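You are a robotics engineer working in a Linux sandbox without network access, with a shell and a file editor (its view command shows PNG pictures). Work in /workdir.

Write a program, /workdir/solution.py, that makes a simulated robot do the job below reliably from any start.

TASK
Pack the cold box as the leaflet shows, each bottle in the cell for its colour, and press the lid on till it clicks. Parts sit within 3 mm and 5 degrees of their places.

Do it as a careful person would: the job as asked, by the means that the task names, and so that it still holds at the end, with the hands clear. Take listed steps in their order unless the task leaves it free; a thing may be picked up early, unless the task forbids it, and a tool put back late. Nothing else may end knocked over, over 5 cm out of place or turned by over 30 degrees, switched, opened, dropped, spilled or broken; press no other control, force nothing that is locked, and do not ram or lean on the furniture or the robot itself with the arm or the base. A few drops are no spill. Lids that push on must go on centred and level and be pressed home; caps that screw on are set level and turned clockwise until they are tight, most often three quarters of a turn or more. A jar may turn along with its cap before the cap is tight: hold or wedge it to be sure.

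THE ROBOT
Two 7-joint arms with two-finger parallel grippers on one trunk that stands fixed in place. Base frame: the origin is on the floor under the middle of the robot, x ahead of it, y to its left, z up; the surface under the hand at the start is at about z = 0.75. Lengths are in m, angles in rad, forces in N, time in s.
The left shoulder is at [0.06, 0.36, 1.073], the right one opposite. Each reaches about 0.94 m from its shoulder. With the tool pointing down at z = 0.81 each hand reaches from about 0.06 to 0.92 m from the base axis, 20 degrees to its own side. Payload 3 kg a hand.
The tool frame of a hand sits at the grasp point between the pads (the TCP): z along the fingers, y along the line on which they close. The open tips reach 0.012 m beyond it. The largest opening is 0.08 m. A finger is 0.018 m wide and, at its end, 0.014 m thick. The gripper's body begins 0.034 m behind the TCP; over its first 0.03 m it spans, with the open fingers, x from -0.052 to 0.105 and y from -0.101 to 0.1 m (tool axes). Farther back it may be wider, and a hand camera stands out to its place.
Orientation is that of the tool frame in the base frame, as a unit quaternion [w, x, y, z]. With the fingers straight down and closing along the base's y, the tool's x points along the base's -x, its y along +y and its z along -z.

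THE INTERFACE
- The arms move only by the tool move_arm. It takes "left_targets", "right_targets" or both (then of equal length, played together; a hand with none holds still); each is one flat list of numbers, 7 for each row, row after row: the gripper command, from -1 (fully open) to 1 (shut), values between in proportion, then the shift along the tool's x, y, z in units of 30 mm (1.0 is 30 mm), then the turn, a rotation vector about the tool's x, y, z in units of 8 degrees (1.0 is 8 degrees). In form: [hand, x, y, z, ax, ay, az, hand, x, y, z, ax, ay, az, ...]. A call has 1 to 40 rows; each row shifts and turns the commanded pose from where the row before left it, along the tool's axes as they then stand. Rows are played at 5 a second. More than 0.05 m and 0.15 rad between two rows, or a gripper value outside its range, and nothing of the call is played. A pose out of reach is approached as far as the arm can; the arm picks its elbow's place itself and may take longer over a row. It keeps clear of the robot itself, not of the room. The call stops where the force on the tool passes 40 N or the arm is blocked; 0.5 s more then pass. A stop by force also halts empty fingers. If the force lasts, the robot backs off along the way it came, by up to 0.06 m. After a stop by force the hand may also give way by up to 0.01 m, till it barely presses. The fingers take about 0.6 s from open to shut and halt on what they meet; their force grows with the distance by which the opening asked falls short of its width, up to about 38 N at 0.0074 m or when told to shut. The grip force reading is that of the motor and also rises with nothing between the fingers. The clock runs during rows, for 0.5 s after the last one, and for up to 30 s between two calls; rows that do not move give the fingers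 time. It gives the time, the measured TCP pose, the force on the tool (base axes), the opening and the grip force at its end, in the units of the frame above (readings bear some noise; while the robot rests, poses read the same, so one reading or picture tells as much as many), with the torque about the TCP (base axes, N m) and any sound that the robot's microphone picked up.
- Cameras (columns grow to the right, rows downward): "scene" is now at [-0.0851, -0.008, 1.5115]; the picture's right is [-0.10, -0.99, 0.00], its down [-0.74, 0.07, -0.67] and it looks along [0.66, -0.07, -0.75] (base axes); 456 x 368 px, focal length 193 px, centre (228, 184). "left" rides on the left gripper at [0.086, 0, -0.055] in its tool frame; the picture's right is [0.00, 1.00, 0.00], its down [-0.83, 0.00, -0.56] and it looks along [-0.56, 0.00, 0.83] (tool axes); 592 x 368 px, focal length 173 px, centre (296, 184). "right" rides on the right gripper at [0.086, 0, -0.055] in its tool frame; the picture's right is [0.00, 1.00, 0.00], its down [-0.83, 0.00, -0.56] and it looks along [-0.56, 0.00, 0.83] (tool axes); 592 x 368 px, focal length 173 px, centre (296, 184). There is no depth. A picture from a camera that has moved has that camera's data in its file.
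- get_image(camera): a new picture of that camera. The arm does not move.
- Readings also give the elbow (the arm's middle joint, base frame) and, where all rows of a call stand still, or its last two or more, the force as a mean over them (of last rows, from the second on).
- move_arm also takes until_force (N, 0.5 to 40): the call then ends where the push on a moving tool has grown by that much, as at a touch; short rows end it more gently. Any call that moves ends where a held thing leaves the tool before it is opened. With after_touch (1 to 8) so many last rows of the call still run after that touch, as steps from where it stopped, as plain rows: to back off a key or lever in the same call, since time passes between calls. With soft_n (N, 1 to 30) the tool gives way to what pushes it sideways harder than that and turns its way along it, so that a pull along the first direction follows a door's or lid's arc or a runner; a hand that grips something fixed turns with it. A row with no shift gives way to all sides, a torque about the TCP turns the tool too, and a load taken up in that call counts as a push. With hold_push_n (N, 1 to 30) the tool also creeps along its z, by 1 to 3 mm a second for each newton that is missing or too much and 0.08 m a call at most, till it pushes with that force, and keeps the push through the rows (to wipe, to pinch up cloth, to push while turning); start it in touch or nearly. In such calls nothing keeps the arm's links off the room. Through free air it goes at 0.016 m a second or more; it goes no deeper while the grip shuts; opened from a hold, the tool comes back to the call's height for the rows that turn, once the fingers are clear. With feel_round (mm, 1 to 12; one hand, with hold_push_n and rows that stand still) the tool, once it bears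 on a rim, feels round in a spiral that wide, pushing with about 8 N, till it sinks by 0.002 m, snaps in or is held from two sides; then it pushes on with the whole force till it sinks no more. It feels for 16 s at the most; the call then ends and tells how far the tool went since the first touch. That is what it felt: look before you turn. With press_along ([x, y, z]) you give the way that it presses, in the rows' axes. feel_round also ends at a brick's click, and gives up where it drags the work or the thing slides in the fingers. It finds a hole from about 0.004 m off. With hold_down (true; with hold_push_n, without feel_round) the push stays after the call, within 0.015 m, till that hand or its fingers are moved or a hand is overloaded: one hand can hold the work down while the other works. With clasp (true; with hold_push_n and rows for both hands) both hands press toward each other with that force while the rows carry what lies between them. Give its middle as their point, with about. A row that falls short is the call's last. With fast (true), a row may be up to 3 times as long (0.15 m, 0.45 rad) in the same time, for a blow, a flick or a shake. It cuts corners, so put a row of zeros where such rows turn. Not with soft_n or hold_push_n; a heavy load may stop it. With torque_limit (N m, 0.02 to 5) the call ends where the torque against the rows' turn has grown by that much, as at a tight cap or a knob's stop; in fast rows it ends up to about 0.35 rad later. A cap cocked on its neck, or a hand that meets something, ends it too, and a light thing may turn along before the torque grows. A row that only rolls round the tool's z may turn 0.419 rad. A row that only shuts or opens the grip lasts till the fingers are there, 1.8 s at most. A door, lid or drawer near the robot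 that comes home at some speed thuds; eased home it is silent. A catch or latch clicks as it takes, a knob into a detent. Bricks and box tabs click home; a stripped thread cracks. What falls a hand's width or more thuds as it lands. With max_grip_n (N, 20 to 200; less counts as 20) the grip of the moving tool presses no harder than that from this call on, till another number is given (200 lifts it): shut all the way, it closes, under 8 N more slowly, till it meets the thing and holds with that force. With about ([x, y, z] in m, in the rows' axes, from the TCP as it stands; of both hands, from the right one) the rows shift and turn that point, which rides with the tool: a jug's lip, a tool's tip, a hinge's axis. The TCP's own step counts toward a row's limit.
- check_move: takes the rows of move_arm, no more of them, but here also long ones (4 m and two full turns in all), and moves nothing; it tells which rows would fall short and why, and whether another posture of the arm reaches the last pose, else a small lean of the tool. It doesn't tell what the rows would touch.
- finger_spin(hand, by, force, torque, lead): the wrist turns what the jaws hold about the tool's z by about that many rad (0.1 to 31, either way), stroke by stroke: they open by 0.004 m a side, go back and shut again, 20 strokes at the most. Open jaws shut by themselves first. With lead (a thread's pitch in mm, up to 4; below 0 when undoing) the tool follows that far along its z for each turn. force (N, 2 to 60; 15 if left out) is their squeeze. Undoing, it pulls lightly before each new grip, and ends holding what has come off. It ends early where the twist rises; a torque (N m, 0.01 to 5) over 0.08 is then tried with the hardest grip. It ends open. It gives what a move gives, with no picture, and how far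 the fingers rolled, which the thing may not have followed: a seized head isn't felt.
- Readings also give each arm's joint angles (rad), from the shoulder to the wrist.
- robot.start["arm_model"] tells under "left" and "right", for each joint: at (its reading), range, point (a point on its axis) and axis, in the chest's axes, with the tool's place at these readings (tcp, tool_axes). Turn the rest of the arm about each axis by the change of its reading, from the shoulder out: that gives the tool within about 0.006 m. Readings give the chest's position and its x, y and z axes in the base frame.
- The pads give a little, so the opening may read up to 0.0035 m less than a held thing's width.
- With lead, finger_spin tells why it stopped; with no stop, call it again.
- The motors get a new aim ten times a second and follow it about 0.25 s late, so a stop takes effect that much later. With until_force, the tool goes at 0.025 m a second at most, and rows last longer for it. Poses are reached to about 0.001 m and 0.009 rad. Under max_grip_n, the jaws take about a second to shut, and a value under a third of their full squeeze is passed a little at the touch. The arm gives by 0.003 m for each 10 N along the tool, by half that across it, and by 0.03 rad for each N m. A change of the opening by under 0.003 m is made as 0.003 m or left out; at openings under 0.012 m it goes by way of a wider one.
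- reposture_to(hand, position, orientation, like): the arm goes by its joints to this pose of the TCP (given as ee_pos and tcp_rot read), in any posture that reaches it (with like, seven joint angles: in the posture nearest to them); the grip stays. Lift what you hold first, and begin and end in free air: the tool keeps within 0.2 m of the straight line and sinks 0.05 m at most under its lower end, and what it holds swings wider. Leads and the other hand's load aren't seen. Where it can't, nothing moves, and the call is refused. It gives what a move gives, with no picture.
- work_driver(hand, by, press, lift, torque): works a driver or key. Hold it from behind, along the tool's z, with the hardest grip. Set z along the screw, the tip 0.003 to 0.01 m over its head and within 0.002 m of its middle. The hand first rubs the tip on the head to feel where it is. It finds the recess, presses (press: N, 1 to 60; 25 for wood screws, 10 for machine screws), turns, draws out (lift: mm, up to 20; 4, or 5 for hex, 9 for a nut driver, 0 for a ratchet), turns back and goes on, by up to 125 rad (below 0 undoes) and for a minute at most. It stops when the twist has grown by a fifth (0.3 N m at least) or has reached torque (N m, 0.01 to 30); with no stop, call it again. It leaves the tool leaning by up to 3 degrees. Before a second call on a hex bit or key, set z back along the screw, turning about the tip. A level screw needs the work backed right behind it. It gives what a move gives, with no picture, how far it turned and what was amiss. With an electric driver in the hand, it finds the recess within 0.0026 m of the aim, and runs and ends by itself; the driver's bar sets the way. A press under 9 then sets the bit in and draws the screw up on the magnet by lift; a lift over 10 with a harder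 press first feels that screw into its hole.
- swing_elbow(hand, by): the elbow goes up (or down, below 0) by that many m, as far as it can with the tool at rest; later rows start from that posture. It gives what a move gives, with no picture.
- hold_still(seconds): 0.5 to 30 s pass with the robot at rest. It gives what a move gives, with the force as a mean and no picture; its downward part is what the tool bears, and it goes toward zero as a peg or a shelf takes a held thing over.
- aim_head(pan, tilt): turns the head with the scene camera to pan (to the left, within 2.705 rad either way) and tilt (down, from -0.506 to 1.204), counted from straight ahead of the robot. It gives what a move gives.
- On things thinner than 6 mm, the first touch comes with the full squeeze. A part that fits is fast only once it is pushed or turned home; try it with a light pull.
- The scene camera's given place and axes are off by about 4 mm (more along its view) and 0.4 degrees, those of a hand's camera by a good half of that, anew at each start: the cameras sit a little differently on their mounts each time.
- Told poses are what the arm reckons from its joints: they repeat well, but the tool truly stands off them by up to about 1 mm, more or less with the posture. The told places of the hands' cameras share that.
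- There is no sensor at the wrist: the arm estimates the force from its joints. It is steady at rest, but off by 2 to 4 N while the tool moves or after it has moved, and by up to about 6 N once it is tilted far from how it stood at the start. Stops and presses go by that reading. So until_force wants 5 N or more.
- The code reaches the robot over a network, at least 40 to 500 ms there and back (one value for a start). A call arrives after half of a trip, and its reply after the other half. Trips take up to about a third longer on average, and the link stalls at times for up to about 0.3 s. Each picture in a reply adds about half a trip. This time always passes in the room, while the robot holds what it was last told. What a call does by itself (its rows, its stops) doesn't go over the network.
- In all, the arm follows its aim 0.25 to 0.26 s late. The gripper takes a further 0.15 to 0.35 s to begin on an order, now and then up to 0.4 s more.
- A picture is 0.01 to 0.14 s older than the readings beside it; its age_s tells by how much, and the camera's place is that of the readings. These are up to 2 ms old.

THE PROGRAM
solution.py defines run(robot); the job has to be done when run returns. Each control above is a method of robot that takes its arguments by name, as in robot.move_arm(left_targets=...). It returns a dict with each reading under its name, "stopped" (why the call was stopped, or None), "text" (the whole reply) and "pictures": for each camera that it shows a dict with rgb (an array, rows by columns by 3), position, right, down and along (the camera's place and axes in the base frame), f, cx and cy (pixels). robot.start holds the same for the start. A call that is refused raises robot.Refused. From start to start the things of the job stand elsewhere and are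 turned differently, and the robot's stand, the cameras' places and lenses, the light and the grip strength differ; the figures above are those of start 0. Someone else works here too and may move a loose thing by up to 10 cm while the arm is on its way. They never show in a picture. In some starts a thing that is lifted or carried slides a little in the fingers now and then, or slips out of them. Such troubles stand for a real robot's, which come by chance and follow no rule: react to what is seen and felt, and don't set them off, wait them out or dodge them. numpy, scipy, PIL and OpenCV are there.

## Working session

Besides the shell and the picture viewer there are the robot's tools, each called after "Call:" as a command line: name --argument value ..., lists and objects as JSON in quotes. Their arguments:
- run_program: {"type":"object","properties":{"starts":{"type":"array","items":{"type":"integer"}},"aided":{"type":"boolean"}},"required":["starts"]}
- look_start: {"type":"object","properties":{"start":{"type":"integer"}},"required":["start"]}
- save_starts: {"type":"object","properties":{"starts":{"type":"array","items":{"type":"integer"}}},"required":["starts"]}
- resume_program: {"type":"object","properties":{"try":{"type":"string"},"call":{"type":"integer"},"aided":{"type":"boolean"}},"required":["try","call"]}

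Start 0 reads:
clock: 0.0
left_ee_pos: [0.5178, 0.2681, 1.0568]
left_tcp_rot: [0.0, 0.0, 1.0, 0.0]
left_ft_force: [0.0, 0.0, 0.0]
left_torque: [0.0, 0.0, 0.0]
left_opening: 0.0799
left_finger_force: 0.1
left_joint angles: [0.101, -0.225, 0.093, 2.358, 0.024, 1.009, 0.18]
left_elbow: [0.0691, 0.351, 1.399]
right_ee_pos: [0.5893, -0.2309, 1.0341]
right_tcp_rot: [0.0, 0.001, 1.0, 0.0]
right_ft_force: [0.0, 0.0, 0.0]
right_torque: [0.0, 0.0, 0.0]
right_opening: 0.0799
right_finger_force: 0.0
right_joint angles: [0.159, 0.03, 0.08, 2.133, -0.002, 0.981, 0.243]
right_elbow: [0.1503, -0.3391, 1.3859]
chest position: [0.0001, -0.0, 1.0729]
chest axes: [[1.0, 0.0002, 0.0], [-0.0002, 1.0, 0.0], [0.0, 0.0, 1.0]]
head pan, tilt: [-0.101, 0.843]
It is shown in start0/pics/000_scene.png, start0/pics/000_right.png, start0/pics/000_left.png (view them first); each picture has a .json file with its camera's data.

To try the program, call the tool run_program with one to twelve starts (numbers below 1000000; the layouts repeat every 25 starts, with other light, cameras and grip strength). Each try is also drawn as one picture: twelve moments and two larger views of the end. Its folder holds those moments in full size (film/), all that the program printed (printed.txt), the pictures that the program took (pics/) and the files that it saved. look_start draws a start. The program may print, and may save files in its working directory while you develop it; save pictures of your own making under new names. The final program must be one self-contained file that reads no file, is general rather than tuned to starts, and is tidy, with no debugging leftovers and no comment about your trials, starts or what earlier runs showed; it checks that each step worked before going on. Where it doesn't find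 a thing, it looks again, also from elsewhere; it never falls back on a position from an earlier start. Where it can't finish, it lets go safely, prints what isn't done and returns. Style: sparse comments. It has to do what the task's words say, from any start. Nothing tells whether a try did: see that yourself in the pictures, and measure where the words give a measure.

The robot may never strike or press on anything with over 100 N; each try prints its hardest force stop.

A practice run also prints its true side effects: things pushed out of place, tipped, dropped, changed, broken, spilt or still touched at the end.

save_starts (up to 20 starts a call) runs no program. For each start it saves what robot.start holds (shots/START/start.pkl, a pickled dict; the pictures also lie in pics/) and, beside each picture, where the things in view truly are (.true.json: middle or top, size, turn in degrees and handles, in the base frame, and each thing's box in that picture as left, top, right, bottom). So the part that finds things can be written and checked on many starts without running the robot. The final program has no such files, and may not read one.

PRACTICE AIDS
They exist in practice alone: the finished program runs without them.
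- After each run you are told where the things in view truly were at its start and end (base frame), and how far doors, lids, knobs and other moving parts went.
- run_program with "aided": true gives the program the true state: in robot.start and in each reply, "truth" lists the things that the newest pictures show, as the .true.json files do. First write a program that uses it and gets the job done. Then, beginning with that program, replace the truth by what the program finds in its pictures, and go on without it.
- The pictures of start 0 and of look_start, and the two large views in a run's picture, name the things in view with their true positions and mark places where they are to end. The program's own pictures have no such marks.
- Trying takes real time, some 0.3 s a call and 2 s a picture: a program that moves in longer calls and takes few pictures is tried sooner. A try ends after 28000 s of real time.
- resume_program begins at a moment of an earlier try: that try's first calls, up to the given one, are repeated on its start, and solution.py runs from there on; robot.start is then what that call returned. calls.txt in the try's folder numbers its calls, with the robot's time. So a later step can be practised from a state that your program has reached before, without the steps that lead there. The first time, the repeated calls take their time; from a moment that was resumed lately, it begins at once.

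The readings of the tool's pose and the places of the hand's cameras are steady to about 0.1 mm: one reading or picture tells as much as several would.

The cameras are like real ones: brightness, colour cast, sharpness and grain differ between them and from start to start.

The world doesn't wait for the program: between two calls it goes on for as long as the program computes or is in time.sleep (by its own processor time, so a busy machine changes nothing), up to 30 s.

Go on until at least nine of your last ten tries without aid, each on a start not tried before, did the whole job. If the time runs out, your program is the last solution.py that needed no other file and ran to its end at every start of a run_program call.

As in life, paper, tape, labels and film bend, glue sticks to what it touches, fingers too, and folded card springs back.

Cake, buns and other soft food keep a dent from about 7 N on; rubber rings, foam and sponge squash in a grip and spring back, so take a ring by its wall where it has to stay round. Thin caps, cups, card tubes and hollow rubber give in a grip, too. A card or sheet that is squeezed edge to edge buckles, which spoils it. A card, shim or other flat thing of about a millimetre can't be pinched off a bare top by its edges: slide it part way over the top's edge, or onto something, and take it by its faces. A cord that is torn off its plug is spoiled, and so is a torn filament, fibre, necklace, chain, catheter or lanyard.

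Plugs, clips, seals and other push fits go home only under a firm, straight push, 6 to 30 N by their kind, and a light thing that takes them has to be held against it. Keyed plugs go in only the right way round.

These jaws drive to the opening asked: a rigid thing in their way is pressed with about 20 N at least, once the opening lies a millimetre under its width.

```bash
cd /workdir && ls -laR . | head -50 && cat start0/pics/*.json; nproc; free -g; python3 --version; python3 -c "import cv2, scipy, numpy; print(cv2.__version__, scipy.__version__, numpy.__version__)"
```

```text
.:
total 16
drwxr-xr-x  4 agent agent 4096 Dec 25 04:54 .
drwxr-xr-x 22 root  root  4096 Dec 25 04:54 ..
drwxr-xr-x  2 agent agent 4096 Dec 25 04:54 pics
drwxr-xr-x  3 agent agent 4096 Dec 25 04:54 start0

./pics:
total 8
drwxr-xr-x 2 agent agent 4096 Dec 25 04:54 .
drwxr-xr-x 4 agent agent 4096 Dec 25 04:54 ..

./start0:
total 12
drwxr-xr-x 3 agent agent 4096 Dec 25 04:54 .
drwxr-xr-x 4 agent agent 4096 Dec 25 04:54 ..
drwxr-xr-x 2 agent agent 4096 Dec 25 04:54 pics

./start0/pics:
total 976
drwxr-xr-x 2 agent agent   4096 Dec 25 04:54 .
drwxr-xr-x 3 agent agent   4096 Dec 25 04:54 ..
-rw-r--r-- 1 agent agent    196 Jan  1  1970 000_left.json
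-rw-r--r-- 1 agent agent 331084 Jan  1  1970 000_left.png
-rw-r--r-- 1 agent agent    196 Jan  1  1970 000_right.json
-rw-r--r-- 1 agent agent 336502 Jan  1  1970 000_right.png
-rw-r--r-- 1 agent agent    198 Jan  1  1970 000_scene.json
-rw-r--r-- 1 agent agent 306926 Jan  1  1970 000_scene.png
{"position": [0.4321, 0.2676, 1.112], "right": [-0.0005, 1.0, -0.0007], "down": [0.8268, 0.0008, 0.5624], "along": [0.5624, -0.0002, -0.8268], "f": 172.9, "cx": 296.0, "cy": 184.0, "age_s": 0.109}{"position": [0.5031, -0.231, 1.0876], "right": [0.0013, 1.0, -0.0003], "down": [0.8269, -0.0009, 0.5623], "along": [0.5623, -0.001, -0.8269], "f": 172.9, "cx": 296.0, "cy": 184.0, "age_s": 0.137}{"position": [-0.0851, -0.008, 1.5115], "right": [-0.1001, -0.995, 0.0], "down": [-0.743, 0.0748, -0.6651], "along": [0.6618, -0.0666, -0.7467], "f": 192.8, "cx": 228.0, "cy": 184.0, "age_s": 0.109}2
               total        used        free      shared  buff/cache   available
Mem:               3           0           3           0           0           3
Swap:              0           0           0
Python 3.13.15
4.12.0 1.16.1 2.3.5
```

View /workdir/start0/pics/000_scene.png

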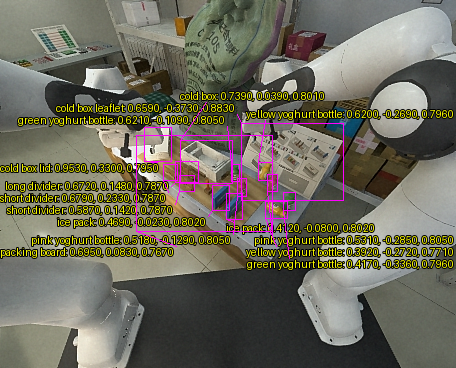

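View /workdir/start0/pics/000_right.png

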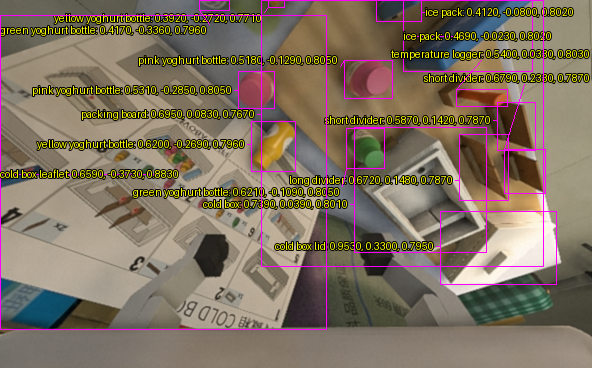

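View /workdir/start0/pics/000_left.png

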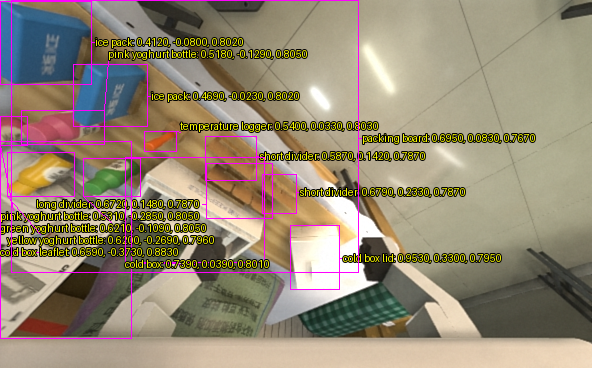

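Call:
save_starts --starts '[0,1,2,3,4,5,6,7,8,9,10,11]'

```text
shots/0: start.pkl, pics/000_scene.true.json, pics/000_right.true.json, pics/000_left.true.json
shots/1: start.pkl, pics/000_scene.true.json, pics/000_right.true.json, pics/000_left.true.json
shots/2: start.pkl, pics/000_scene.true.json, pics/000_right.true.json, pics/000_left.true.json
shots/3: start.pkl, pics/000_scene.true.json, pics/000_right.true.json, pics/000_left.true.json
shots/4: start.pkl, pics/000_scene.true.json, pics/000_right.true.json, pics/000_left.true.json
shots/5: start.pkl, pics/000_scene.true.json, pics/000_right.true.json, pics/000_left.true.json
shots/6: start.pkl, pics/000_scene.true.json, pics/000_right.true.json, pics/000_left.true.json
shots/7: start.pkl, pics/000_scene.true.json, pics/000_right.true.json, pics/000_left.true.json
shots/8: start.pkl, pics/000_scene.true.json, pics/000_right.true.json, pics/000_left.true.json
shots/9: start.pkl, pics/000_scene.true.json, pics/000_right.true.json, pics/000_left.true.json
shots/10: start.pkl, pics/000_scene.true.json, pics/000_right.true.json, pics/000_left.true.json
shots/11: start.pkl, pics/000_scene.true.json, pics/000_right.true.json, pics/000_left.true.json
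```

```bash
cd /workdir && ls -R shots/0 && cat shots/0/pics/000_scene.true.json && python3 -c "
import pickle
d=pickle.load(open('shots/0/start.pkl','rb'))
for k,v in d.items():
    if k=='pictures':
        for c,p in v.items(): print(c,{kk:(vv if kk!='rgb' else vv.shape) for kk,vv in p.items()})
    else: print(k,':',v)
"
```

```text
shots/0:
pics
start.pkl

shots/0/pics:
000_left.json
000_left.png
000_left.true.json
000_right.json
000_right.png
000_right.true.json
000_scene.json
000_scene.png
000_scene.true.json
{"time_s": 0.0, "things": [{"name": "long divider", "centre": [0.672, 0.148, 0.787], "size": [0.166, 0.003, 0.056], "yaw": -135.0, "tilt": 0, "foot_top_z": [0.759, 0.815], "box": [175, 161, 198, 182]}, {"name": "short divider", "centre": [0.679, 0.233, 0.787], "size": [0.099, 0.003, 0.056], "yaw": -135.0, "tilt": 0, "foot_top_z": [0.759, 0.815], "box": [163, 164, 177, 180]}, {"name": "short divider", "centre": [0.587, 0.142, 0.787], "size": [0.099, 0.003, 0.056], "yaw": -135.0, "tilt": 0, "foot_top_z": [0.759, 0.815], "box": [179, 175, 194, 191]}, {"name": "ice pack", "centre": [0.469, -0.023, 0.802], "size": [0.02, 0.098, 0.086], "yaw": -135.0, "tilt": 0, "foot_top_z": [0.759, 0.845], "box": [212, 185, 229, 210]}, {"name": "ice pack", "centre": [0.412, -0.08, 0.802], "size": [0.02, 0.098, 0.086], "yaw": -135.0, "tilt": 0, "foot_top_z": [0.759, 0.845], "box": [226, 193, 242, 219]}, {"name": "pink yoghurt bottle", "centre": [0.531, -0.285, 0.805], "size": [0.043, 0.043, 0.092], "yaw": 46.0, "tilt": 0, "foot_top_z": [0.759, 0.851], "box": [267, 174, 277, 191]}, {"name": "yellow yoghurt bottle", "centre": [0.392, -0.272, 0.771], "size": [0.043, 0.043, 0.092], "yaw": -47.0, "tilt": 90, "foot_top_z": [0.742, 0.8], "box": [265, 201, 287, 218]}, {"name": "green yoghurt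 bottle", "centre": [0.621, -0.109, 0.805], "size": [0.043, 0.043, 0.092], "yaw": -3.0, "tilt": 0, "foot_top_z": [0.759, 0.851], "box": [231, 164, 239, 181]}, {"name": "yellow yoghurt bottle", "centre": [0.62, -0.269, 0.796], "size": [0.043, 0.043, 0.092], "yaw": -132.0, "tilt": 43, "foot_top_z": [0.746, 0.847], "box": [258, 162, 272, 180]}, {"name": "green yoghurt bottle", "centre": [0.417, -0.336, 0.796], "size": [0.043, 0.043, 0.092], "yaw": 30.0, "tilt": 0, "foot_top_z": [0.75, 0.842], "box": [283, 192, 295, 210]}, {"name": "pink yoghurt bottle", "centre": [0.518, -0.129, 0.805], "size": [0.043, 0.043, 0.092], "yaw": -135.0, "tilt": 0, "foot_top_z": [0.759, 0.851], "box": [237, 178, 246, 196]}, {"name": "temperature logger", "centre": [0.54, 0.033, 0.803], "size": [0.015, 0.015, 0.088], "yaw": -135.0, "tilt": 0, "foot_top_z": [0.759, 0.847]}, {"name": "cold box lid", "centre": [0.953, 0.33, 0.795], "size": [0.268, 0.133, 0.072], "yaw": 4.0, "tilt": 0, "foot_top_z": [0.759, 0.831], "box": [144, 127, 171, 161]}, {"name": "cold box leaflet", "centre": [0.659, -0.373, 0.883], "size": [0.42, 0.193, 0.265], "yaw": -135.0, "tilt": 0, "foot_top_z": [0.75, 1.015], "box": [241, 123, 343, 200]}, {"name": "cold box", "centre": [0.739, 0.039, 0.801], "size": [0.268, 0.133, 0.084], "yaw": -135.0, "tilt": 0, "foot_top_z": [0.759, 0.843], "box": [180, 140, 232, 183]}, {"name": "packing board", "centre": [0.695, 0.083, 0.767], "size": [0.78, 0.296, 0.034], "yaw": -135.0, "tilt": 0, "foot_top_z": [0.75, 0.784], "box": [136, 135, 272, 231]}]}stopped : None
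text : clock: 0.0
left_ee_pos: [0.5178, 0.2681, 1.0568]
left_tcp_rot: [0.0, 0.0, 1.0, 0.0]
left_ft_force: [0.0, 0.0, 0.0]
left_torque: [0.0, 0.0, 0.0]
left_opening: 0.0799
left_finger_force: 0.1
left_joint angles: [0.101, -0.225, 0.093, 2.358, 0.024, 1.009, 0.18]
left_elbow: [0.0691, 0.351, 1.399]
right_ee_pos: [0.5893, -0.2309, 1.0341]
right_tcp_rot: [0.0, 0.001, 1.0, 0.0]
right_ft_force: [0.0, 0.0, 0.0]
right_torque: [0.0, 0.0, 0.0]
right_opening: 0.0799
right_finger_force: 0.0
right_joint angles: [0.159, 0.03, 0.08, 2.133, -0.002, 0.981, 0.243]
right_elbow: [0.1503, -0.3391, 1.3859]
chest position: [0.0001, -0.0, 1.0729]
chest axes: [[1.0, 0.0002, 0.0], [-0.0002, 1.0, 0.0], [0.0, 0.0, 1.0]]
head pan, tilt: [-0.101, 0.843]
clock : 0.0
left_ee_pos : [0.5178, 0.2681, 1.0568]
left_tcp_rot : [0.0, 0.0, 1.0, 0.0]
left_ft_force : [0.0, 0.0, 0.0]
left_torque : [0.0, 0.0, 0.0]
left_opening : 0.0799
left_finger_force : 0.1
left_joint angles : [0.101, -0.225, 0.093, 2.358, 0.024, 1.009, 0.18]
left_elbow : [0.0691, 0.351, 1.399]
right_ee_pos : [0.5893, -0.2309, 1.0341]
right_tcp_rot : [0.0, 0.001, 1.0, 0.0]
right_ft_force : [0.0, 0.0, 0.0]
right_torque : [0.0, 0.0, 0.0]
right_opening : 0.0799
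right_finger_force : 0.0
right_joint angles : [0.159, 0.03, 0.08, 2.133, -0.002, 0.981, 0.243]
right_elbow : [0.1503, -0.3391, 1.3859]
chest position : [0.0001, -0.0, 1.0729]
chest axes : [[1.0, 0.0002, 0.0], [-0.0002, 1.0, 0.0], [0.0, 0.0, 1.0]]
head pan, tilt : [-0.101, 0.843]
scene {'position': array([-0.0851, -0.008 ,  1.5115]), 'right': array([-0.1001, -0.995 ,  0.    ]), 'down': array([-0.743 ,  0.0748, -0.6651]), 'along': array([ 0.6618, -0.0666, -0.7467]), 'f': 192.8, 'cx': 228.0, 'cy': 184.0, 'age_s': 0.109, 'rgb': (368, 456, 3)}
right {'position': array([ 0.5031, -0.231 ,  1.0876]), 'right': array([ 1.3e-03,  1.0e+00, -3.0e-04]), 'down': array([ 0.8269, -0.0009,  0.5623]), 'along': array([ 0.5623, -0.001 , -0.8269]), 'f': 172.9, 'cx': 296.0, 'cy': 184.0, 'age_s': 0.137, 'rgb': (368, 592, 3)}
left {'position': array([0.4321, 0.2676, 1.112 ]), 'right': array([-5.e-04,  1.e+00, -7.e-04]), 'down': array([8.268e-01, 8.000e-04, 5.624e-01]), 'along': array([ 5.624e-01, -2.000e-04, -8.268e-01]), 'f': 172.9, 'cx': 296.0, 'cy': 184.0, 'age_s': 0.109, 'rgb': (368, 592, 3)}
arm_model : {'left': {'at': [0.10123, -0.22427, 0.09338, 2.35742, 0.02443, 1.0081, 0.17925], 'range': [[-2.86234, 2.86234], [-1.72788, 1.72788], [-2.86234, 2.86234], [0.10472, 3.03687], [-2.86234, 2.86234], [-0.57596, 3.12414], [-3.64774, 2.07694]], 'point': [[0.06, 0.36, 0.0], [0.06, 0.36, 0.0], [-0.0099, 0.3671, 0.3081], [0.069, 0.3514, 0.3264], [0.4314, 0.2837, 0.1911], [0.4314, 0.2837, 0.1911], [0.518, 0.268, 0.0841]], 'axis': [[0.0, 0.0, -1.0], [0.101, 0.9949, 0.0], [0.2213, -0.0225, -0.9749], [0.191, 0.9814, 0.0207], [-0.8321, 0.1506, 0.5338], [0.1782, 0.984, 0.0001], [0.0003, -0.0001, 1.0]], 'slides': [False, False, False, False, False, False, False], 'tcp': [0.518, 0.268, -0.0159], 'tool_axes':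 [[-1.0, -0.0001, 0.0003], [-0.0001, 1.0, 0.0001], [-0.0003, 0.0001, -1.0]]}, 'right': {'at': [0.15848, 0.02985, 0.08098, 2.13192, -0.00209, 0.98, 0.24208], 'range': [[-2.86234, 2.86234], [-1.72788, 1.72788], [-2.86234, 2.86234], [0.10472, 3.03687], [-2.86234, 2.86234], [-0.57596, 3.12414], [-3.64774, 2.07694]], 'point': [[0.06, -0.36, 0.0], [0.06, -0.36, 0.0], [0.0693, -0.3585, 0.3159], [0.1494, -0.339, 0.3134], [0.5038, -0.2521, 0.1679], [0.5038, -0.2521, 0.1679], [0.5892, -0.2311, 0.0609]], 'axis': [[0.0, 0.0, 1.0], [-0.1577, 0.9875, 0.0], [0.0295, 0.0047, 0.9996], [-0.237, 0.9715, 0.0024], [0.8064, 0.1981, -0.5572], [-0.2382, 0.9712, 0.0006], [-0.0004, 0.0006, -1.0]], 'slides': [False, False, False, False, False, False, False], 'tcp': [0.5892, -0.2311, -0.0391], 'tool_axes': [[-1.0, 0.0016, 0.0004], [0.0016, 1.0, 0.0006], [-0.0004, 0.0006, -1.0]]}}
```

Call:
save_starts --starts '[12,13,14]'

```text
shots/12: start.pkl, pics/000_scene.true.json, pics/000_right.true.json, pics/000_left.true.json
shots/13: start.pkl, pics/000_scene.true.json, pics/000_right.true.json, pics/000_left.true.json
shots/14: start.pkl, pics/000_scene.true.json, pics/000_right.true.json, pics/000_left.true.json
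```

```bash
cd /workdir && mkdir -p v && cat > up.py <<'E'
import sys,cv2
im=cv2.imread(sys.argv[1]); s=float(sys.argv[3]) if len(sys.argv)>3 else 3
if len(sys.argv)>4:
    a=list(map(int,sys.argv[4:8])); im=im[a[1]:a[3],a[0]:a[2]]
cv2.imwrite(sys.argv[2],cv2.resize(im,None,fx=s,fy=s,interpolation=cv2.INTER_CUBIC))
E
python3 up.py shots/0/pics/000_scene.png v/a.png 6 120 100 360 260; python3 up.py shots/0/pics/000_right.png v/b.png 3; python3 up.py shots/0/pics/000_left.png v/c.png 3
for i in 1 2 3 4 5 6 7 8 9 10 11 12 13 14; do echo == $i; python3 - <<E
import json,pickle
t={}
for c in ['scene','right','left']:
    for x in json.load(open('shots/$i/pics/000_%s.true.json'%c))['things']:
        x.pop('box',None); t[(x['name'],tuple(x['centre']))]=x
for k in sorted(t):
    x=t[k]; print(x['name'],x['centre'],x['size'],x['yaw'],x['tilt'],x['foot_top_z'],{kk:v for kk,v in x.items() if kk not in('name','centre','size','yaw','tilt','foot_top_z')})
d=pickle.load(open('shots/$i/start.pkl','rb')); print(d['left_ee_pos'],d['right_ee_pos'],d['chest position'],d['head pan, tilt'])
E
done
```

```text
== 1
cold box [0.545, 0.45, 0.801] [0.268, 0.133, 0.084] -90.0 0 [0.759, 0.843] {}
cold box lid [0.468, 0.782, 0.795] [0.268, 0.133, 0.072] 94.0 0 [0.759, 0.831] {}
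green yoghurt bottle [0.493, 0.198, 0.805] [0.043, 0.043, 0.092] -84.0 0 [0.759, 0.851] {}
green yoghurt bottle [0.586, 0.1, 0.805] [0.043, 0.043, 0.092] -90.0 0 [0.759, 0.851] {}
ice pack [0.398, 0.135, 0.802] [0.02, 0.098, 0.086] -90.0 0 [0.759, 0.845] {}
ice pack [0.398, 0.215, 0.802] [0.02, 0.098, 0.086] -90.0 0 [0.759, 0.845] {}
long divider [0.421, 0.48, 0.787] [0.166, 0.003, 0.056] -90.0 0 [0.759, 0.815] {}
packing board [0.483, 0.45, 0.767] [0.78, 0.296, 0.034] -90.0 0 [0.75, 0.784] {}
pink yoghurt bottle [0.419, 0.062, 0.805] [0.043, 0.043, 0.092] 99.0 0 [0.759, 0.851] {}
pink yoghurt bottle [0.603, 0.009, 0.796] [0.043, 0.043, 0.092] -171.0 0 [0.75, 0.842] {}
short divider [0.365, 0.415, 0.787] [0.099, 0.003, 0.056] -90.0 0 [0.759, 0.815] {}
short divider [0.365, 0.545, 0.787] [0.099, 0.003, 0.056] -90.0 0 [0.759, 0.815] {}
temperature logger [0.408, 0.305, 0.803] [0.015, 0.015, 0.088] -90.0 0 [0.759, 0.847] {}
yellow yoghurt bottle [0.569, 0.172, 0.805] [0.043, 0.043, 0.092] 2.0 0 [0.759, 0.851] {}
yellow yoghurt bottle [0.586, 0.25, 0.805] [0.043, 0.043, 0.092] -90.0 0 [0.759, 0.851] {}
[0.348, 0.388, 1.06] [0.4077, 0.0467, 1.1062] [0.0002, -0.0002, 1.073] [0.478, 0.866]
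== 2
cold box [0.81, 0.039, 0.801] [0.268, 0.133, 0.084] -135.0 0 [0.759, 0.843] {}
cold box leaflet [0.736, -0.375, 0.883] [0.42, 0.193, 0.265] -135.0 0 [0.75, 1.015] {}
cold box lid [0.964, 0.318, 0.795] [0.268, 0.133, 0.072] -95.0 0 [0.759, 0.831] {}
green yoghurt bottle [0.408, -0.087, 0.805] [0.043, 0.043, 0.092] 170.0 0 [0.759, 0.851] {}
green yoghurt bottle [0.599, -0.274, 0.805] [0.043, 0.043, 0.092] -135.0 0 [0.759, 0.851] {}
ice pack [0.483, -0.08, 0.802] [0.02, 0.098, 0.086] -135.0 0 [0.759, 0.845] {}
ice pack [0.54, -0.023, 0.802] [0.02, 0.098, 0.086] -135.0 0 [0.759, 0.845] {}
long divider [0.743, 0.148, 0.787] [0.166, 0.003, 0.056] -135.0 0 [0.759, 0.815] {}
packing board [0.766, 0.083, 0.767] [0.78, 0.296, 0.034] -135.0 0 [0.75, 0.784] {}
pink yoghurt bottle [0.624, -0.059, 0.805] [0.043, 0.043, 0.092] 39.0 0 [0.759, 0.851] {}
pink yoghurt bottle [0.667, -0.201, 0.805] [0.043, 0.043, 0.092] 78.0 0 [0.759, 0.851] {}
short divider [0.658, 0.142, 0.787] [0.099, 0.003, 0.056] -135.0 0 [0.759, 0.815] {}
short divider [0.749, 0.233, 0.787] [0.099, 0.003, 0.056] -135.0 0 [0.759, 0.815] {}
temperature logger [0.61, 0.033, 0.803] [0.015, 0.015, 0.088] -135.0 0 [0.759, 0.847] {}
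yellow yoghurt bottle [0.586, -0.136, 0.805] [0.043, 0.043, 0.092] -133.0 0 [0.759, 0.851] {}
yellow yoghurt bottle [0.734, -0.148, 0.805] [0.043, 0.043, 0.092] 36.0 0 [0.759, 0.851] {}
[0.5487, 0.1961, 1.1037] [0.6551, -0.2227, 1.1182] [0.0, -0.0, 1.073] [-0.066, 0.819]
== 3
cold box [0.739, 0.039, 0.801] [0.268, 0.133, 0.084] -135.0 0 [0.759, 0.843] {}
cold box leaflet [0.659, -0.373, 0.883] [0.42, 0.193, 0.265] -135.0 0 [0.75, 1.015] {}
cold box lid [0.937, 0.337, 0.795] [0.268, 0.133, 0.072] 32.0 0 [0.759, 0.831] {}
green yoghurt bottle [0.432, -0.332, 0.796] [0.043, 0.043, 0.092] 59.0 0 [0.75, 0.842] {}
green yoghurt bottle [0.571, -0.076, 0.805] [0.043, 0.043, 0.092] -135.0 0 [0.759, 0.851] {}
ice pack [0.412, -0.08, 0.802] [0.02, 0.098, 0.086] -135.0 0 [0.759, 0.845] {}
ice pack [0.469, -0.023, 0.802] [0.02, 0.098, 0.086] -135.0 0 [0.759, 0.845] {}
long divider [0.672, 0.148, 0.787] [0.166, 0.003, 0.056] -135.0 0 [0.759, 0.815] {}
packing board [0.695, 0.083, 0.767] [0.78, 0.296, 0.034] -135.0 0 [0.75, 0.784] {}
pink yoghurt bottle [0.348, -0.116, 0.805] [0.043, 0.043, 0.092] -117.0 0 [0.759, 0.851] {}
pink yoghurt bottle [0.638, -0.248, 0.795] [0.043, 0.043, 0.092] -43.0 46 [0.747, 0.843] {}
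short divider [0.587, 0.141, 0.787] [0.099, 0.003, 0.056] -135.0 0 [0.759, 0.815] {}
short divider [0.679, 0.233, 0.787] [0.099, 0.003, 0.056] -135.0 0 [0.759, 0.815] {}
temperature logger [0.54, 0.033, 0.803] [0.015, 0.015, 0.088] -135.0 0 [0.759, 0.847] {}
yellow yoghurt bottle [0.408, -0.178, 0.805] [0.043, 0.043, 0.092] -59.0 0 [0.759, 0.851] {}
yellow yoghurt bottle [0.636, -0.142, 0.805] [0.043, 0.043, 0.092] -9.0 0 [0.759, 0.851] {}
[0.485, 0.244, 1.0452] [0.5544, -0.2496, 1.076] [-0.0001, -0.0, 1.073] [-0.126, 0.848]
== 4
cold box [0.495, 0.5, 0.801] [0.268, 0.133, 0.084] -90.0 0 [0.759, 0.843] {}
cold box leaflet [0.73, 0.152, 0.883] [0.42, 0.193, 0.265] -90.0 0 [0.75, 1.015] {}
cold box lid [0.447, 0.816, 0.795] [0.268, 0.133, 0.072] 171.0 0 [0.759, 0.831] {}
green yoghurt bottle [0.397, 0.047, 0.771] [0.043, 0.043, 0.092] 2.0 90 [0.745, 0.798] {}
green yoghurt bottle [0.544, 0.041, 0.771] [0.043, 0.043, 0.092] -1.0 90 [0.746, 0.796] {}
ice pack [0.348, 0.185, 0.802] [0.02, 0.098, 0.086] -90.0 0 [0.759, 0.845] {}
ice pack [0.348, 0.265, 0.802] [0.02, 0.098, 0.086] -90.0 0 [0.759, 0.845] {}
long divider [0.371, 0.53, 0.787] [0.166, 0.003, 0.056] -90.0 0 [0.759, 0.815] {}
pink yoghurt bottle [0.289, 0.125, 0.805] [0.043, 0.043, 0.092] 95.0 0 [0.759, 0.851] {}
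pink yoghurt bottle [0.569, 0.236, 0.805] [0.043, 0.043, 0.092] 55.0 0 [0.759, 0.851] {}
short divider [0.315, 0.465, 0.787] [0.099, 0.003, 0.056] -90.0 0 [0.759, 0.815] {}
short divider [0.315, 0.595, 0.787] [0.099, 0.003, 0.056] -90.0 0 [0.759, 0.815] {}
temperature logger [0.358, 0.355, 0.803] [0.015, 0.015, 0.088] -90.0 0 [0.759, 0.847] {}
== 5
cold box [0.739, 0.11, 0.801] [0.268, 0.133, 0.084] -135.0 0 [0.759, 0.843] {}
cold box leaflet [0.659, -0.303, 0.883] [0.42, 0.193, 0.265] -135.0 0 [0.75, 1.015] {}
cold box lid [0.96, 0.338, 0.795] [0.268, 0.133, 0.072] -123.0 0 [0.759, 0.831] {}
green yoghurt bottle [0.491, 0.151, 0.805] [0.043, 0.043, 0.092] 46.0 0 [0.759, 0.851] {}
green yoghurt bottle [0.495, -0.243, 0.796] [0.043, 0.043, 0.092] -128.0 0 [0.75, 0.842] {}
ice pack [0.412, -0.009, 0.802] [0.02, 0.098, 0.086] -135.0 0 [0.759, 0.845] {}
ice pack [0.469, 0.047, 0.802] [0.02, 0.098, 0.086] -135.0 0 [0.759, 0.845] {}
long divider [0.672, 0.218, 0.787] [0.166, 0.003, 0.056] -135.0 0 [0.759, 0.815] {}
packing board [0.695, 0.153, 0.767] [0.78, 0.296, 0.034] -135.0 0 [0.75, 0.784] {}
pink yoghurt bottle [0.518, -0.059, 0.805] [0.043, 0.043, 0.092] -135.0 0 [0.759, 0.851] {}
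pink yoghurt bottle [0.573, -0.114, 0.805] [0.043, 0.043, 0.092] -135.0 0 [0.759, 0.851] {}
short divider [0.587, 0.212, 0.787] [0.099, 0.003, 0.056] -135.0 0 [0.759, 0.815] {}
short divider [0.679, 0.304, 0.787] [0.099, 0.003, 0.056] -135.0 0 [0.759, 0.815] {}
temperature logger [0.54, 0.104, 0.803] [0.015, 0.015, 0.088] -135.0 0 [0.759, 0.847] {}
yellow yoghurt bottle [0.449, -0.148, 0.805] [0.043, 0.043, 0.092] -171.0 0 [0.759, 0.851] {}
yellow yoghurt bottle [0.668, -0.153, 0.796] [0.043, 0.043, 0.092] -128.0 42 [0.746, 0.847] {}
[0.5099, 0.3354, 1.0435] [0.6218, -0.1534, 1.0445] [-0.0, -0.0001, 1.0729] [0.054, 0.796]
== 6
cold box [0.774, -0.067, 0.801] [0.268, 0.133, 0.084] -135.0 0 [0.759, 0.843] {}
cold box leaflet [0.702, -0.494, 0.883] [0.42, 0.193, 0.265] -135.0 0 [0.75, 1.015] {}
cold box lid [0.921, 0.168, 0.795] [0.268, 0.133, 0.072] -45.0 0 [0.759, 0.831] {}
green yoghurt bottle [0.614, -0.16, 0.805] [0.043, 0.043, 0.092] 169.0 0 [0.759, 0.851] {}
green yoghurt bottle [0.707, -0.337, 0.793] [0.043, 0.043, 0.092] -133.0 51 [0.745, 0.842] {}
ice pack [0.448, -0.186, 0.802] [0.02, 0.098, 0.086] -135.0 0 [0.759, 0.845] {}
ice pack [0.504, -0.129, 0.802] [0.02, 0.098, 0.086] -135.0 0 [0.759, 0.845] {}
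long divider [0.708, 0.042, 0.787] [0.166, 0.003, 0.056] -135.0 0 [0.759, 0.815] {}
packing board [0.73, -0.023, 0.767] [0.78, 0.296, 0.034] -135.0 0 [0.75, 0.784] {}
pink yoghurt bottle [0.559, -0.244, 0.805] [0.043, 0.043, 0.092] -17.0 0 [0.759, 0.851] {}
pink yoghurt bottle [0.609, -0.291, 0.805] [0.043, 0.043, 0.092] -135.0 0 [0.759, 0.851] {}
short divider [0.622, 0.035, 0.787] [0.099, 0.003, 0.056] -135.0 0 [0.759, 0.815] {}
short divider [0.714, 0.127, 0.787] [0.099, 0.003, 0.056] -135.0 0 [0.759, 0.815] {}
temperature logger [0.575, -0.073, 0.803] [0.015, 0.015, 0.088] -135.0 0 [0.759, 0.847] {}
yellow yoghurt bottle [0.457, -0.286, 0.805] [0.043, 0.043, 0.092] 127.0 0 [0.759, 0.851] {}
yellow yoghurt bottle [0.662, -0.237, 0.805] [0.043, 0.043, 0.092] -135.0 0 [0.759, 0.851] {}
[0.6278, 0.1395, 1.1016] [0.5815, -0.3223, 1.0356] [0.0001, -0.0001, 1.0729] [-0.201, 0.775]
== 7
cold box [0.739, -0.032, 0.801] [0.268, 0.133, 0.084] -135.0 0 [0.759, 0.843] {}
cold box leaflet [0.67, -0.46, 0.883] [0.42, 0.193, 0.265] -136.0 0 [0.75, 1.015] {}
cold box lid [0.931, 0.252, 0.795] [0.268, 0.133, 0.072] -20.0 0 [0.759, 0.831] {}
green yoghurt bottle [0.546, -0.317, 0.805] [0.043, 0.043, 0.092] -102.0 0 [0.759, 0.851] {}
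green yoghurt bottle [0.568, -0.122, 0.805] [0.043, 0.043, 0.092] -29.0 0 [0.759, 0.851] {}
ice pack [0.412, -0.151, 0.802] [0.02, 0.098, 0.086] -135.0 0 [0.759, 0.845] {}
ice pack [0.469, -0.094, 0.802] [0.02, 0.098, 0.086] -135.0 0 [0.759, 0.845] {}
long divider [0.672, 0.077, 0.787] [0.166, 0.003, 0.056] -135.0 0 [0.759, 0.815] {}
packing board [0.695, 0.012, 0.767] [0.78, 0.296, 0.034] -135.0 0 [0.75, 0.784] {}
pink yoghurt bottle [0.482, -0.012, 0.805] [0.043, 0.043, 0.092] 46.0 0 [0.759, 0.851] {}
pink yoghurt bottle [0.612, -0.278, 0.805] [0.043, 0.043, 0.092] 122.0 0 [0.759, 0.851] {}
short divider [0.587, 0.071, 0.787] [0.099, 0.003, 0.056] -135.0 0 [0.759, 0.815] {}
short divider [0.679, 0.163, 0.787] [0.099, 0.003, 0.056] -135.0 0 [0.759, 0.815] {}
temperature logger [0.54, -0.037, 0.803] [0.015, 0.015, 0.088] -135.0 0 [0.759, 0.847] {}
yellow yoghurt bottle [0.46, -0.436, 0.796] [0.043, 0.043, 0.092] -153.0 0 [0.75, 0.842] {}
yellow yoghurt bottle [0.587, -0.014, 0.805] [0.043, 0.043, 0.092] 33.0 0 [0.759, 0.851] {}
[0.609, 0.22, 1.0895] [0.5682, -0.2602, 1.1072] [-0.0001, 0.0001, 1.073] [-0.134, 0.805]
== 8
cold box [0.739, 0.039, 0.801] [0.268, 0.133, 0.084] -135.0 0 [0.759, 0.843] {}
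cold box leaflet [0.659, -0.374, 0.883] [0.42, 0.193, 0.265] -135.0 0 [0.75, 1.015] {}
cold box lid [0.904, 0.325, 0.795] [0.268, 0.133, 0.072] 5.0 0 [0.759, 0.831] {}
green yoghurt bottle [0.46, -0.306, 0.796] [0.043, 0.043, 0.092] -145.0 0 [0.75, 0.842] {}
green yoghurt bottle [0.495, -0.123, 0.805] [0.043, 0.043, 0.092] 65.0 0 [0.759, 0.851] {}
ice pack [0.412, -0.08, 0.802] [0.02, 0.098, 0.086] -135.0 0 [0.759, 0.845] {}
ice pack [0.469, -0.023, 0.802] [0.02, 0.098, 0.086] -135.0 0 [0.759, 0.845] {}
long divider [0.672, 0.148, 0.787] [0.166, 0.003, 0.056] -135.0 0 [0.759, 0.815] {}
packing board [0.695, 0.083, 0.767] [0.78, 0.296, 0.034] -135.0 0 [0.75, 0.784] {}
pink yoghurt bottle [0.524, -0.261, 0.805] [0.043, 0.043, 0.092] 16.0 0 [0.759, 0.851] {}
pink yoghurt bottle [0.552, -0.19, 0.805] [0.043, 0.043, 0.092] 151.0 0 [0.759, 0.851] {}
short divider [0.587, 0.142, 0.787] [0.099, 0.003, 0.056] -135.0 0 [0.759, 0.815] {}
short divider [0.679, 0.233, 0.787] [0.099, 0.003, 0.056] -135.0 0 [0.759, 0.815] {}
temperature logger [0.54, 0.033, 0.803] [0.015, 0.015, 0.088] -135.0 0 [0.759, 0.847] {}
yellow yoghurt bottle [0.369, -0.252, 0.771] [0.043, 0.043, 0.092] -46.0 90 [0.742, 0.8] {}
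yellow yoghurt bottle [0.686, -0.197, 0.794] [0.043, 0.043, 0.092] -31.0 49 [0.745, 0.843] {}
[0.5526, 0.2623, 1.0317] [0.5861, -0.19, 1.1227] [-0.0001, -0.0, 1.073] [-0.028, 0.848]
== 9
cold box [0.739, 0.039, 0.801] [0.268, 0.133, 0.084] -135.0 0 [0.759, 0.843] {}
cold box leaflet [0.659, -0.373, 0.883] [0.42, 0.193, 0.265] -135.0 0 [0.75, 1.015] {}
cold box lid [0.892, 0.325, 0.795] [0.268, 0.133, 0.072] -160.0 0 [0.759, 0.831] {}
green yoghurt bottle [0.359, -0.126, 0.805] [0.043, 0.043, 0.092] 82.0 0 [0.759, 0.851] {}
green yoghurt bottle [0.481, -0.305, 0.796] [0.043, 0.043, 0.092] -81.0 0 [0.75, 0.842] {}
ice pack [0.412, -0.08, 0.802] [0.02, 0.098, 0.086] -135.0 0 [0.759, 0.845] {}
ice pack [0.469, -0.023, 0.802] [0.02, 0.098, 0.086] -135.0 0 [0.759, 0.845] {}
long divider [0.672, 0.148, 0.787] [0.166, 0.003, 0.056] -135.0 0 [0.759, 0.815] {}
packing board [0.695, 0.083, 0.767] [0.78, 0.296, 0.034] -135.0 0 [0.75, 0.784] {}
pink yoghurt bottle [0.535, -0.102, 0.805] [0.043, 0.043, 0.092] -34.0 0 [0.759, 0.851] {}
pink yoghurt bottle [0.573, -0.184, 0.805] [0.043, 0.043, 0.092] -135.0 0 [0.759, 0.851] {}
short divider [0.587, 0.142, 0.787] [0.099, 0.003, 0.056] -135.0 0 [0.759, 0.815] {}
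short divider [0.679, 0.233, 0.787] [0.099, 0.003, 0.056] -135.0 0 [0.759, 0.815] {}
temperature logger [0.54, 0.033, 0.803] [0.015, 0.015, 0.088] -135.0 0 [0.759, 0.847] {}
yellow yoghurt bottle [0.357, -0.24, 0.771] [0.043, 0.043, 0.092] -46.0 90 [0.741, 0.802] {}
yellow yoghurt bottle [0.627, -0.131, 0.805] [0.043, 0.043, 0.092] -135.0 0 [0.759, 0.851] {}
[0.5889, 0.1871, 1.0677] [0.5225, -0.2831, 1.0905] [0.0, -0.0, 1.0729] [-0.101, 0.89]
== 10
cold box [0.645, 0.15, 0.801] [0.268, 0.133, 0.084] -90.0 0 [0.759, 0.843] {}
cold box leaflet [0.861, -0.201, 0.883] [0.42, 0.193, 0.265] -89.0 0 [0.75, 1.015] {}
cold box lid [0.639, 0.458, 0.795] [0.268, 0.133, 0.072] 104.0 0 [0.759, 0.831] {}
green yoghurt bottle [0.608, -0.05, 0.805] [0.043, 0.043, 0.092] -90.0 0 [0.759, 0.851] {}
green yoghurt bottle [0.701, -0.33, 0.796] [0.043, 0.043, 0.092] 42.0 0 [0.75, 0.842] {}
ice pack [0.498, -0.165, 0.802] [0.02, 0.098, 0.086] -90.0 0 [0.759, 0.845] {}
ice pack [0.498, -0.085, 0.802] [0.02, 0.098, 0.086] -90.0 0 [0.759, 0.845] {}
long divider [0.521, 0.18, 0.787] [0.166, 0.003, 0.056] -90.0 0 [0.759, 0.815] {}
packing board [0.583, 0.15, 0.767] [0.78, 0.296, 0.034] -90.0 0 [0.75, 0.784] {}
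pink yoghurt bottle [0.661, -0.209, 0.805] [0.043, 0.043, 0.092] -179.0 0 [0.759, 0.851] {}
pink yoghurt bottle [0.686, -0.125, 0.805] [0.043, 0.043, 0.092] -90.0 0 [0.759, 0.851] {}
short divider [0.465, 0.115, 0.787] [0.099, 0.003, 0.056] -90.0 0 [0.759, 0.815] {}
short divider [0.465, 0.245, 0.787] [0.099, 0.003, 0.056] -90.0 0 [0.759, 0.815] {}
temperature logger [0.508, 0.005, 0.803] [0.015, 0.015, 0.088] -90.0 0 [0.759, 0.847] {}
yellow yoghurt bottle [0.455, -0.319, 0.771] [0.043, 0.043, 0.092] -179.0 90 [0.74, 0.802] {}
yellow yoghurt bottle [0.686, -0.05, 0.805] [0.043, 0.043, 0.092] -90.0 0 [0.759, 0.851] {}
[0.4988, 0.2508, 1.0597] [0.4915, -0.1947, 1.0951] [0.0, -0.0001, 1.0728] [0.155, 0.85]
== 11
cold box [0.774, 0.004, 0.801] [0.268, 0.133, 0.084] -135.0 0 [0.759, 0.843] {}
cold box leaflet [0.694, -0.408, 0.883] [0.42, 0.193, 0.265] -135.0 0 [0.75, 1.015] {}
cold box lid [0.955, 0.274, 0.795] [0.268, 0.133, 0.072] 66.0 0 [0.759, 0.831] {}
green yoghurt bottle [0.532, -0.353, 0.796] [0.043, 0.043, 0.092] -70.0 0 [0.75, 0.842] {}
green yoghurt bottle [0.6, -0.126, 0.805] [0.043, 0.043, 0.092] -33.0 0 [0.759, 0.851] {}
ice pack [0.448, -0.115, 0.802] [0.02, 0.098, 0.086] -135.0 0 [0.759, 0.845] {}
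ice pack [0.504, -0.059, 0.802] [0.02, 0.098, 0.086] -135.0 0 [0.759, 0.845] {}
long divider [0.708, 0.112, 0.787] [0.166, 0.003, 0.056] -135.0 0 [0.759, 0.815] {}
packing board [0.73, 0.047, 0.767] [0.78, 0.296, 0.034] -135.0 0 [0.75, 0.784] {}
pink yoghurt bottle [0.566, -0.18, 0.805] [0.043, 0.043, 0.092] 130.0 0 [0.759, 0.851] {}
pink yoghurt bottle [0.605, -0.247, 0.805] [0.043, 0.043, 0.092] -172.0 0 [0.759, 0.851] {}
short divider [0.622, 0.106, 0.787] [0.099, 0.003, 0.056] -135.0 0 [0.759, 0.815] {}
short divider [0.714, 0.198, 0.787] [0.099, 0.003, 0.056] -135.0 0 [0.759, 0.815] {}
temperature logger [0.575, -0.002, 0.803] [0.015, 0.015, 0.088] -135.0 0 [0.759, 0.847] {}
yellow yoghurt bottle [0.366, -0.137, 0.805] [0.043, 0.043, 0.092] -17.0 0 [0.759, 0.851] {}
yellow yoghurt bottle [0.662, -0.167, 0.805] [0.043, 0.043, 0.092] -135.0 0 [0.759, 0.851] {}
[0.617, 0.2623, 1.0851] [0.6429, -0.2634, 1.0584] [0.0001, -0.0001, 1.073] [-0.079, 0.82]
== 12
cold box [0.739, 0.11, 0.801] [0.268, 0.133, 0.084] -135.0 0 [0.759, 0.843] {}
cold box leaflet [0.656, -0.3, 0.883] [0.42, 0.193, 0.265] -135.0 0 [0.75, 1.015] {}
cold box lid [0.909, 0.378, 0.795] [0.268, 0.133, 0.072] -33.0 0 [0.759, 0.831] {}
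green yoghurt bottle [0.515, -0.186, 0.805] [0.043, 0.043, 0.092] -103.0 0 [0.759, 0.851] {}
green yoghurt bottle [0.525, -0.055, 0.805] [0.043, 0.043, 0.092] -27.0 0 [0.759, 0.851] {}
ice pack [0.412, -0.009, 0.802] [0.02, 0.098, 0.086] -135.0 0 [0.759, 0.845] {}
ice pack [0.469, 0.047, 0.802] [0.02, 0.098, 0.086] -135.0 0 [0.759, 0.845] {}
long divider [0.672, 0.218, 0.787] [0.166, 0.003, 0.056] -135.0 0 [0.759, 0.815] {}
packing board [0.695, 0.153, 0.767] [0.78, 0.296, 0.034] -135.0 0 [0.75, 0.784] {}
pink yoghurt bottle [0.353, -0.029, 0.805] [0.043, 0.043, 0.092] 143.0 0 [0.759, 0.851] {}
pink yoghurt bottle [0.601, -0.139, 0.805] [0.043, 0.043, 0.092] 2.0 0 [0.759, 0.851] {}
short divider [0.587, 0.212, 0.787] [0.099, 0.003, 0.056] -135.0 0 [0.759, 0.815] {}
short divider [0.679, 0.304, 0.787] [0.099, 0.003, 0.056] -135.0 0 [0.759, 0.815] {}
temperature logger [0.54, 0.104, 0.803] [0.015, 0.015, 0.088] -135.0 0 [0.759, 0.847] {}
yellow yoghurt bottle [0.435, -0.117, 0.805] [0.043, 0.043, 0.092] -62.0 0 [0.759, 0.851] {}
yellow yoghurt bottle [0.642, -0.062, 0.805] [0.043, 0.043, 0.092] 12.0 0 [0.759, 0.851] {}
[0.5357, 0.3102, 1.084] [0.5592, -0.1744, 1.0852] [0.0, 0.0001, 1.0729] [0.016, 0.846]
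== 13
cold box leaflet [0.709, -0.499, 0.883] [0.42, 0.193, 0.265] -136.0 0 [0.75, 1.015] {}
cold box lid [0.89, 0.25, 0.795] [0.268, 0.133, 0.072] 44.0 0 [0.759, 0.831] {}
green yoghurt bottle [0.602, -0.147, 0.805] [0.043, 0.043, 0.092] 59.0 0 [0.759, 0.851] {}
green yoghurt bottle [0.605, -0.435, 0.789] [0.043, 0.043, 0.092] 19.0 61 [0.74, 0.837] {}
ice pack [0.448, -0.186, 0.802] [0.02, 0.098, 0.086] -135.0 0 [0.759, 0.845] {}
ice pack [0.504, -0.129, 0.802] [0.02, 0.098, 0.086] -135.0 0 [0.759, 0.845] {}
long divider [0.708, 0.042, 0.787] [0.166, 0.003, 0.056] -135.0 0 [0.759, 0.815] {}
packing board [0.73, -0.023, 0.767] [0.78, 0.296, 0.034] -135.0 0 [0.75, 0.784] {}
pink yoghurt bottle [0.569, -0.223, 0.805] [0.043, 0.043, 0.092] -158.0 0 [0.759, 0.851] {}
pink yoghurt bottle [0.609, -0.291, 0.805] [0.043, 0.043, 0.092] -135.0 0 [0.759, 0.851] {}
short divider [0.622, 0.035, 0.787] [0.099, 0.003, 0.056] -135.0 0 [0.759, 0.815] {}
short divider [0.714, 0.127, 0.787] [0.099, 0.003, 0.056] -135.0 0 [0.759, 0.815] {}
temperature logger [0.575, -0.073, 0.803] [0.015, 0.015, 0.088] -135.0 0 [0.759, 0.847] {}
yellow yoghurt bottle [0.472, -0.308, 0.805] [0.043, 0.043, 0.092] 32.0 0 [0.759, 0.851] {}
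yellow yoghurt bottle [0.694, -0.245, 0.805] [0.043, 0.043, 0.092] -88.0 0 [0.759, 0.851] {}
[0.5692, 0.1991, 1.0909] [0.4857, -0.2718, 1.0922] [0.0, -0.0002, 1.073] [-0.052, 0.806]
== 14
cold box [0.774, -0.067, 0.801] [0.268, 0.133, 0.084] -135.0 0 [0.759, 0.843] {}
cold box leaflet [0.724, -0.51, 0.883] [0.42, 0.193, 0.265] -137.0 0 [0.75, 1.015] {}
cold box lid [0.948, 0.177, 0.795] [0.268, 0.133, 0.072] -12.0 0 [0.759, 0.831] {}
green yoghurt bottle [0.54, -0.37, 0.805] [0.043, 0.043, 0.092] 138.0 0 [0.759, 0.851] {}
green yoghurt bottle [0.614, -0.17, 0.805] [0.043, 0.043, 0.092] -99.0 0 [0.759, 0.851] {}
ice pack [0.448, -0.186, 0.802] [0.02, 0.098, 0.086] -135.0 0 [0.759, 0.845] {}
ice pack [0.504, -0.129, 0.802] [0.02, 0.098, 0.086] -135.0 0 [0.759, 0.845] {}
long divider [0.708, 0.042, 0.787] [0.166, 0.003, 0.056] -135.0 0 [0.759, 0.815] {}
packing board [0.73, -0.023, 0.767] [0.78, 0.296, 0.034] -135.0 0 [0.75, 0.784] {}
pink yoghurt bottle [0.509, -0.253, 0.805] [0.043, 0.043, 0.092] 126.0 0 [0.759, 0.851] {}
pink yoghurt bottle [0.609, -0.291, 0.805] [0.043, 0.043, 0.092] -135.0 0 [0.759, 0.851] {}
short divider [0.622, 0.035, 0.787] [0.099, 0.003, 0.056] -135.0 0 [0.759, 0.815] {}
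short divider [0.714, 0.127, 0.787] [0.099, 0.003, 0.056] -135.0 0 [0.759, 0.815] {}
temperature logger [0.575, -0.073, 0.803] [0.015, 0.015, 0.088] -135.0 0 [0.759, 0.847] {}
yellow yoghurt bottle [0.389, -0.338, 0.771] [0.043, 0.043, 0.092] -45.0 90 [0.746, 0.797] {}
yellow yoghurt bottle [0.682, -0.228, 0.805] [0.043, 0.043, 0.092] -132.0 0 [0.759, 0.851] {}
[0.6261, 0.1776, 1.1043] [0.4642, -0.3608, 1.0253] [-0.0, -0.0001, 1.073] [-0.157, 0.824]Traceback (most recent call last):
  File "<stdin>", line 7, in <module>
KeyError: 'size'
```

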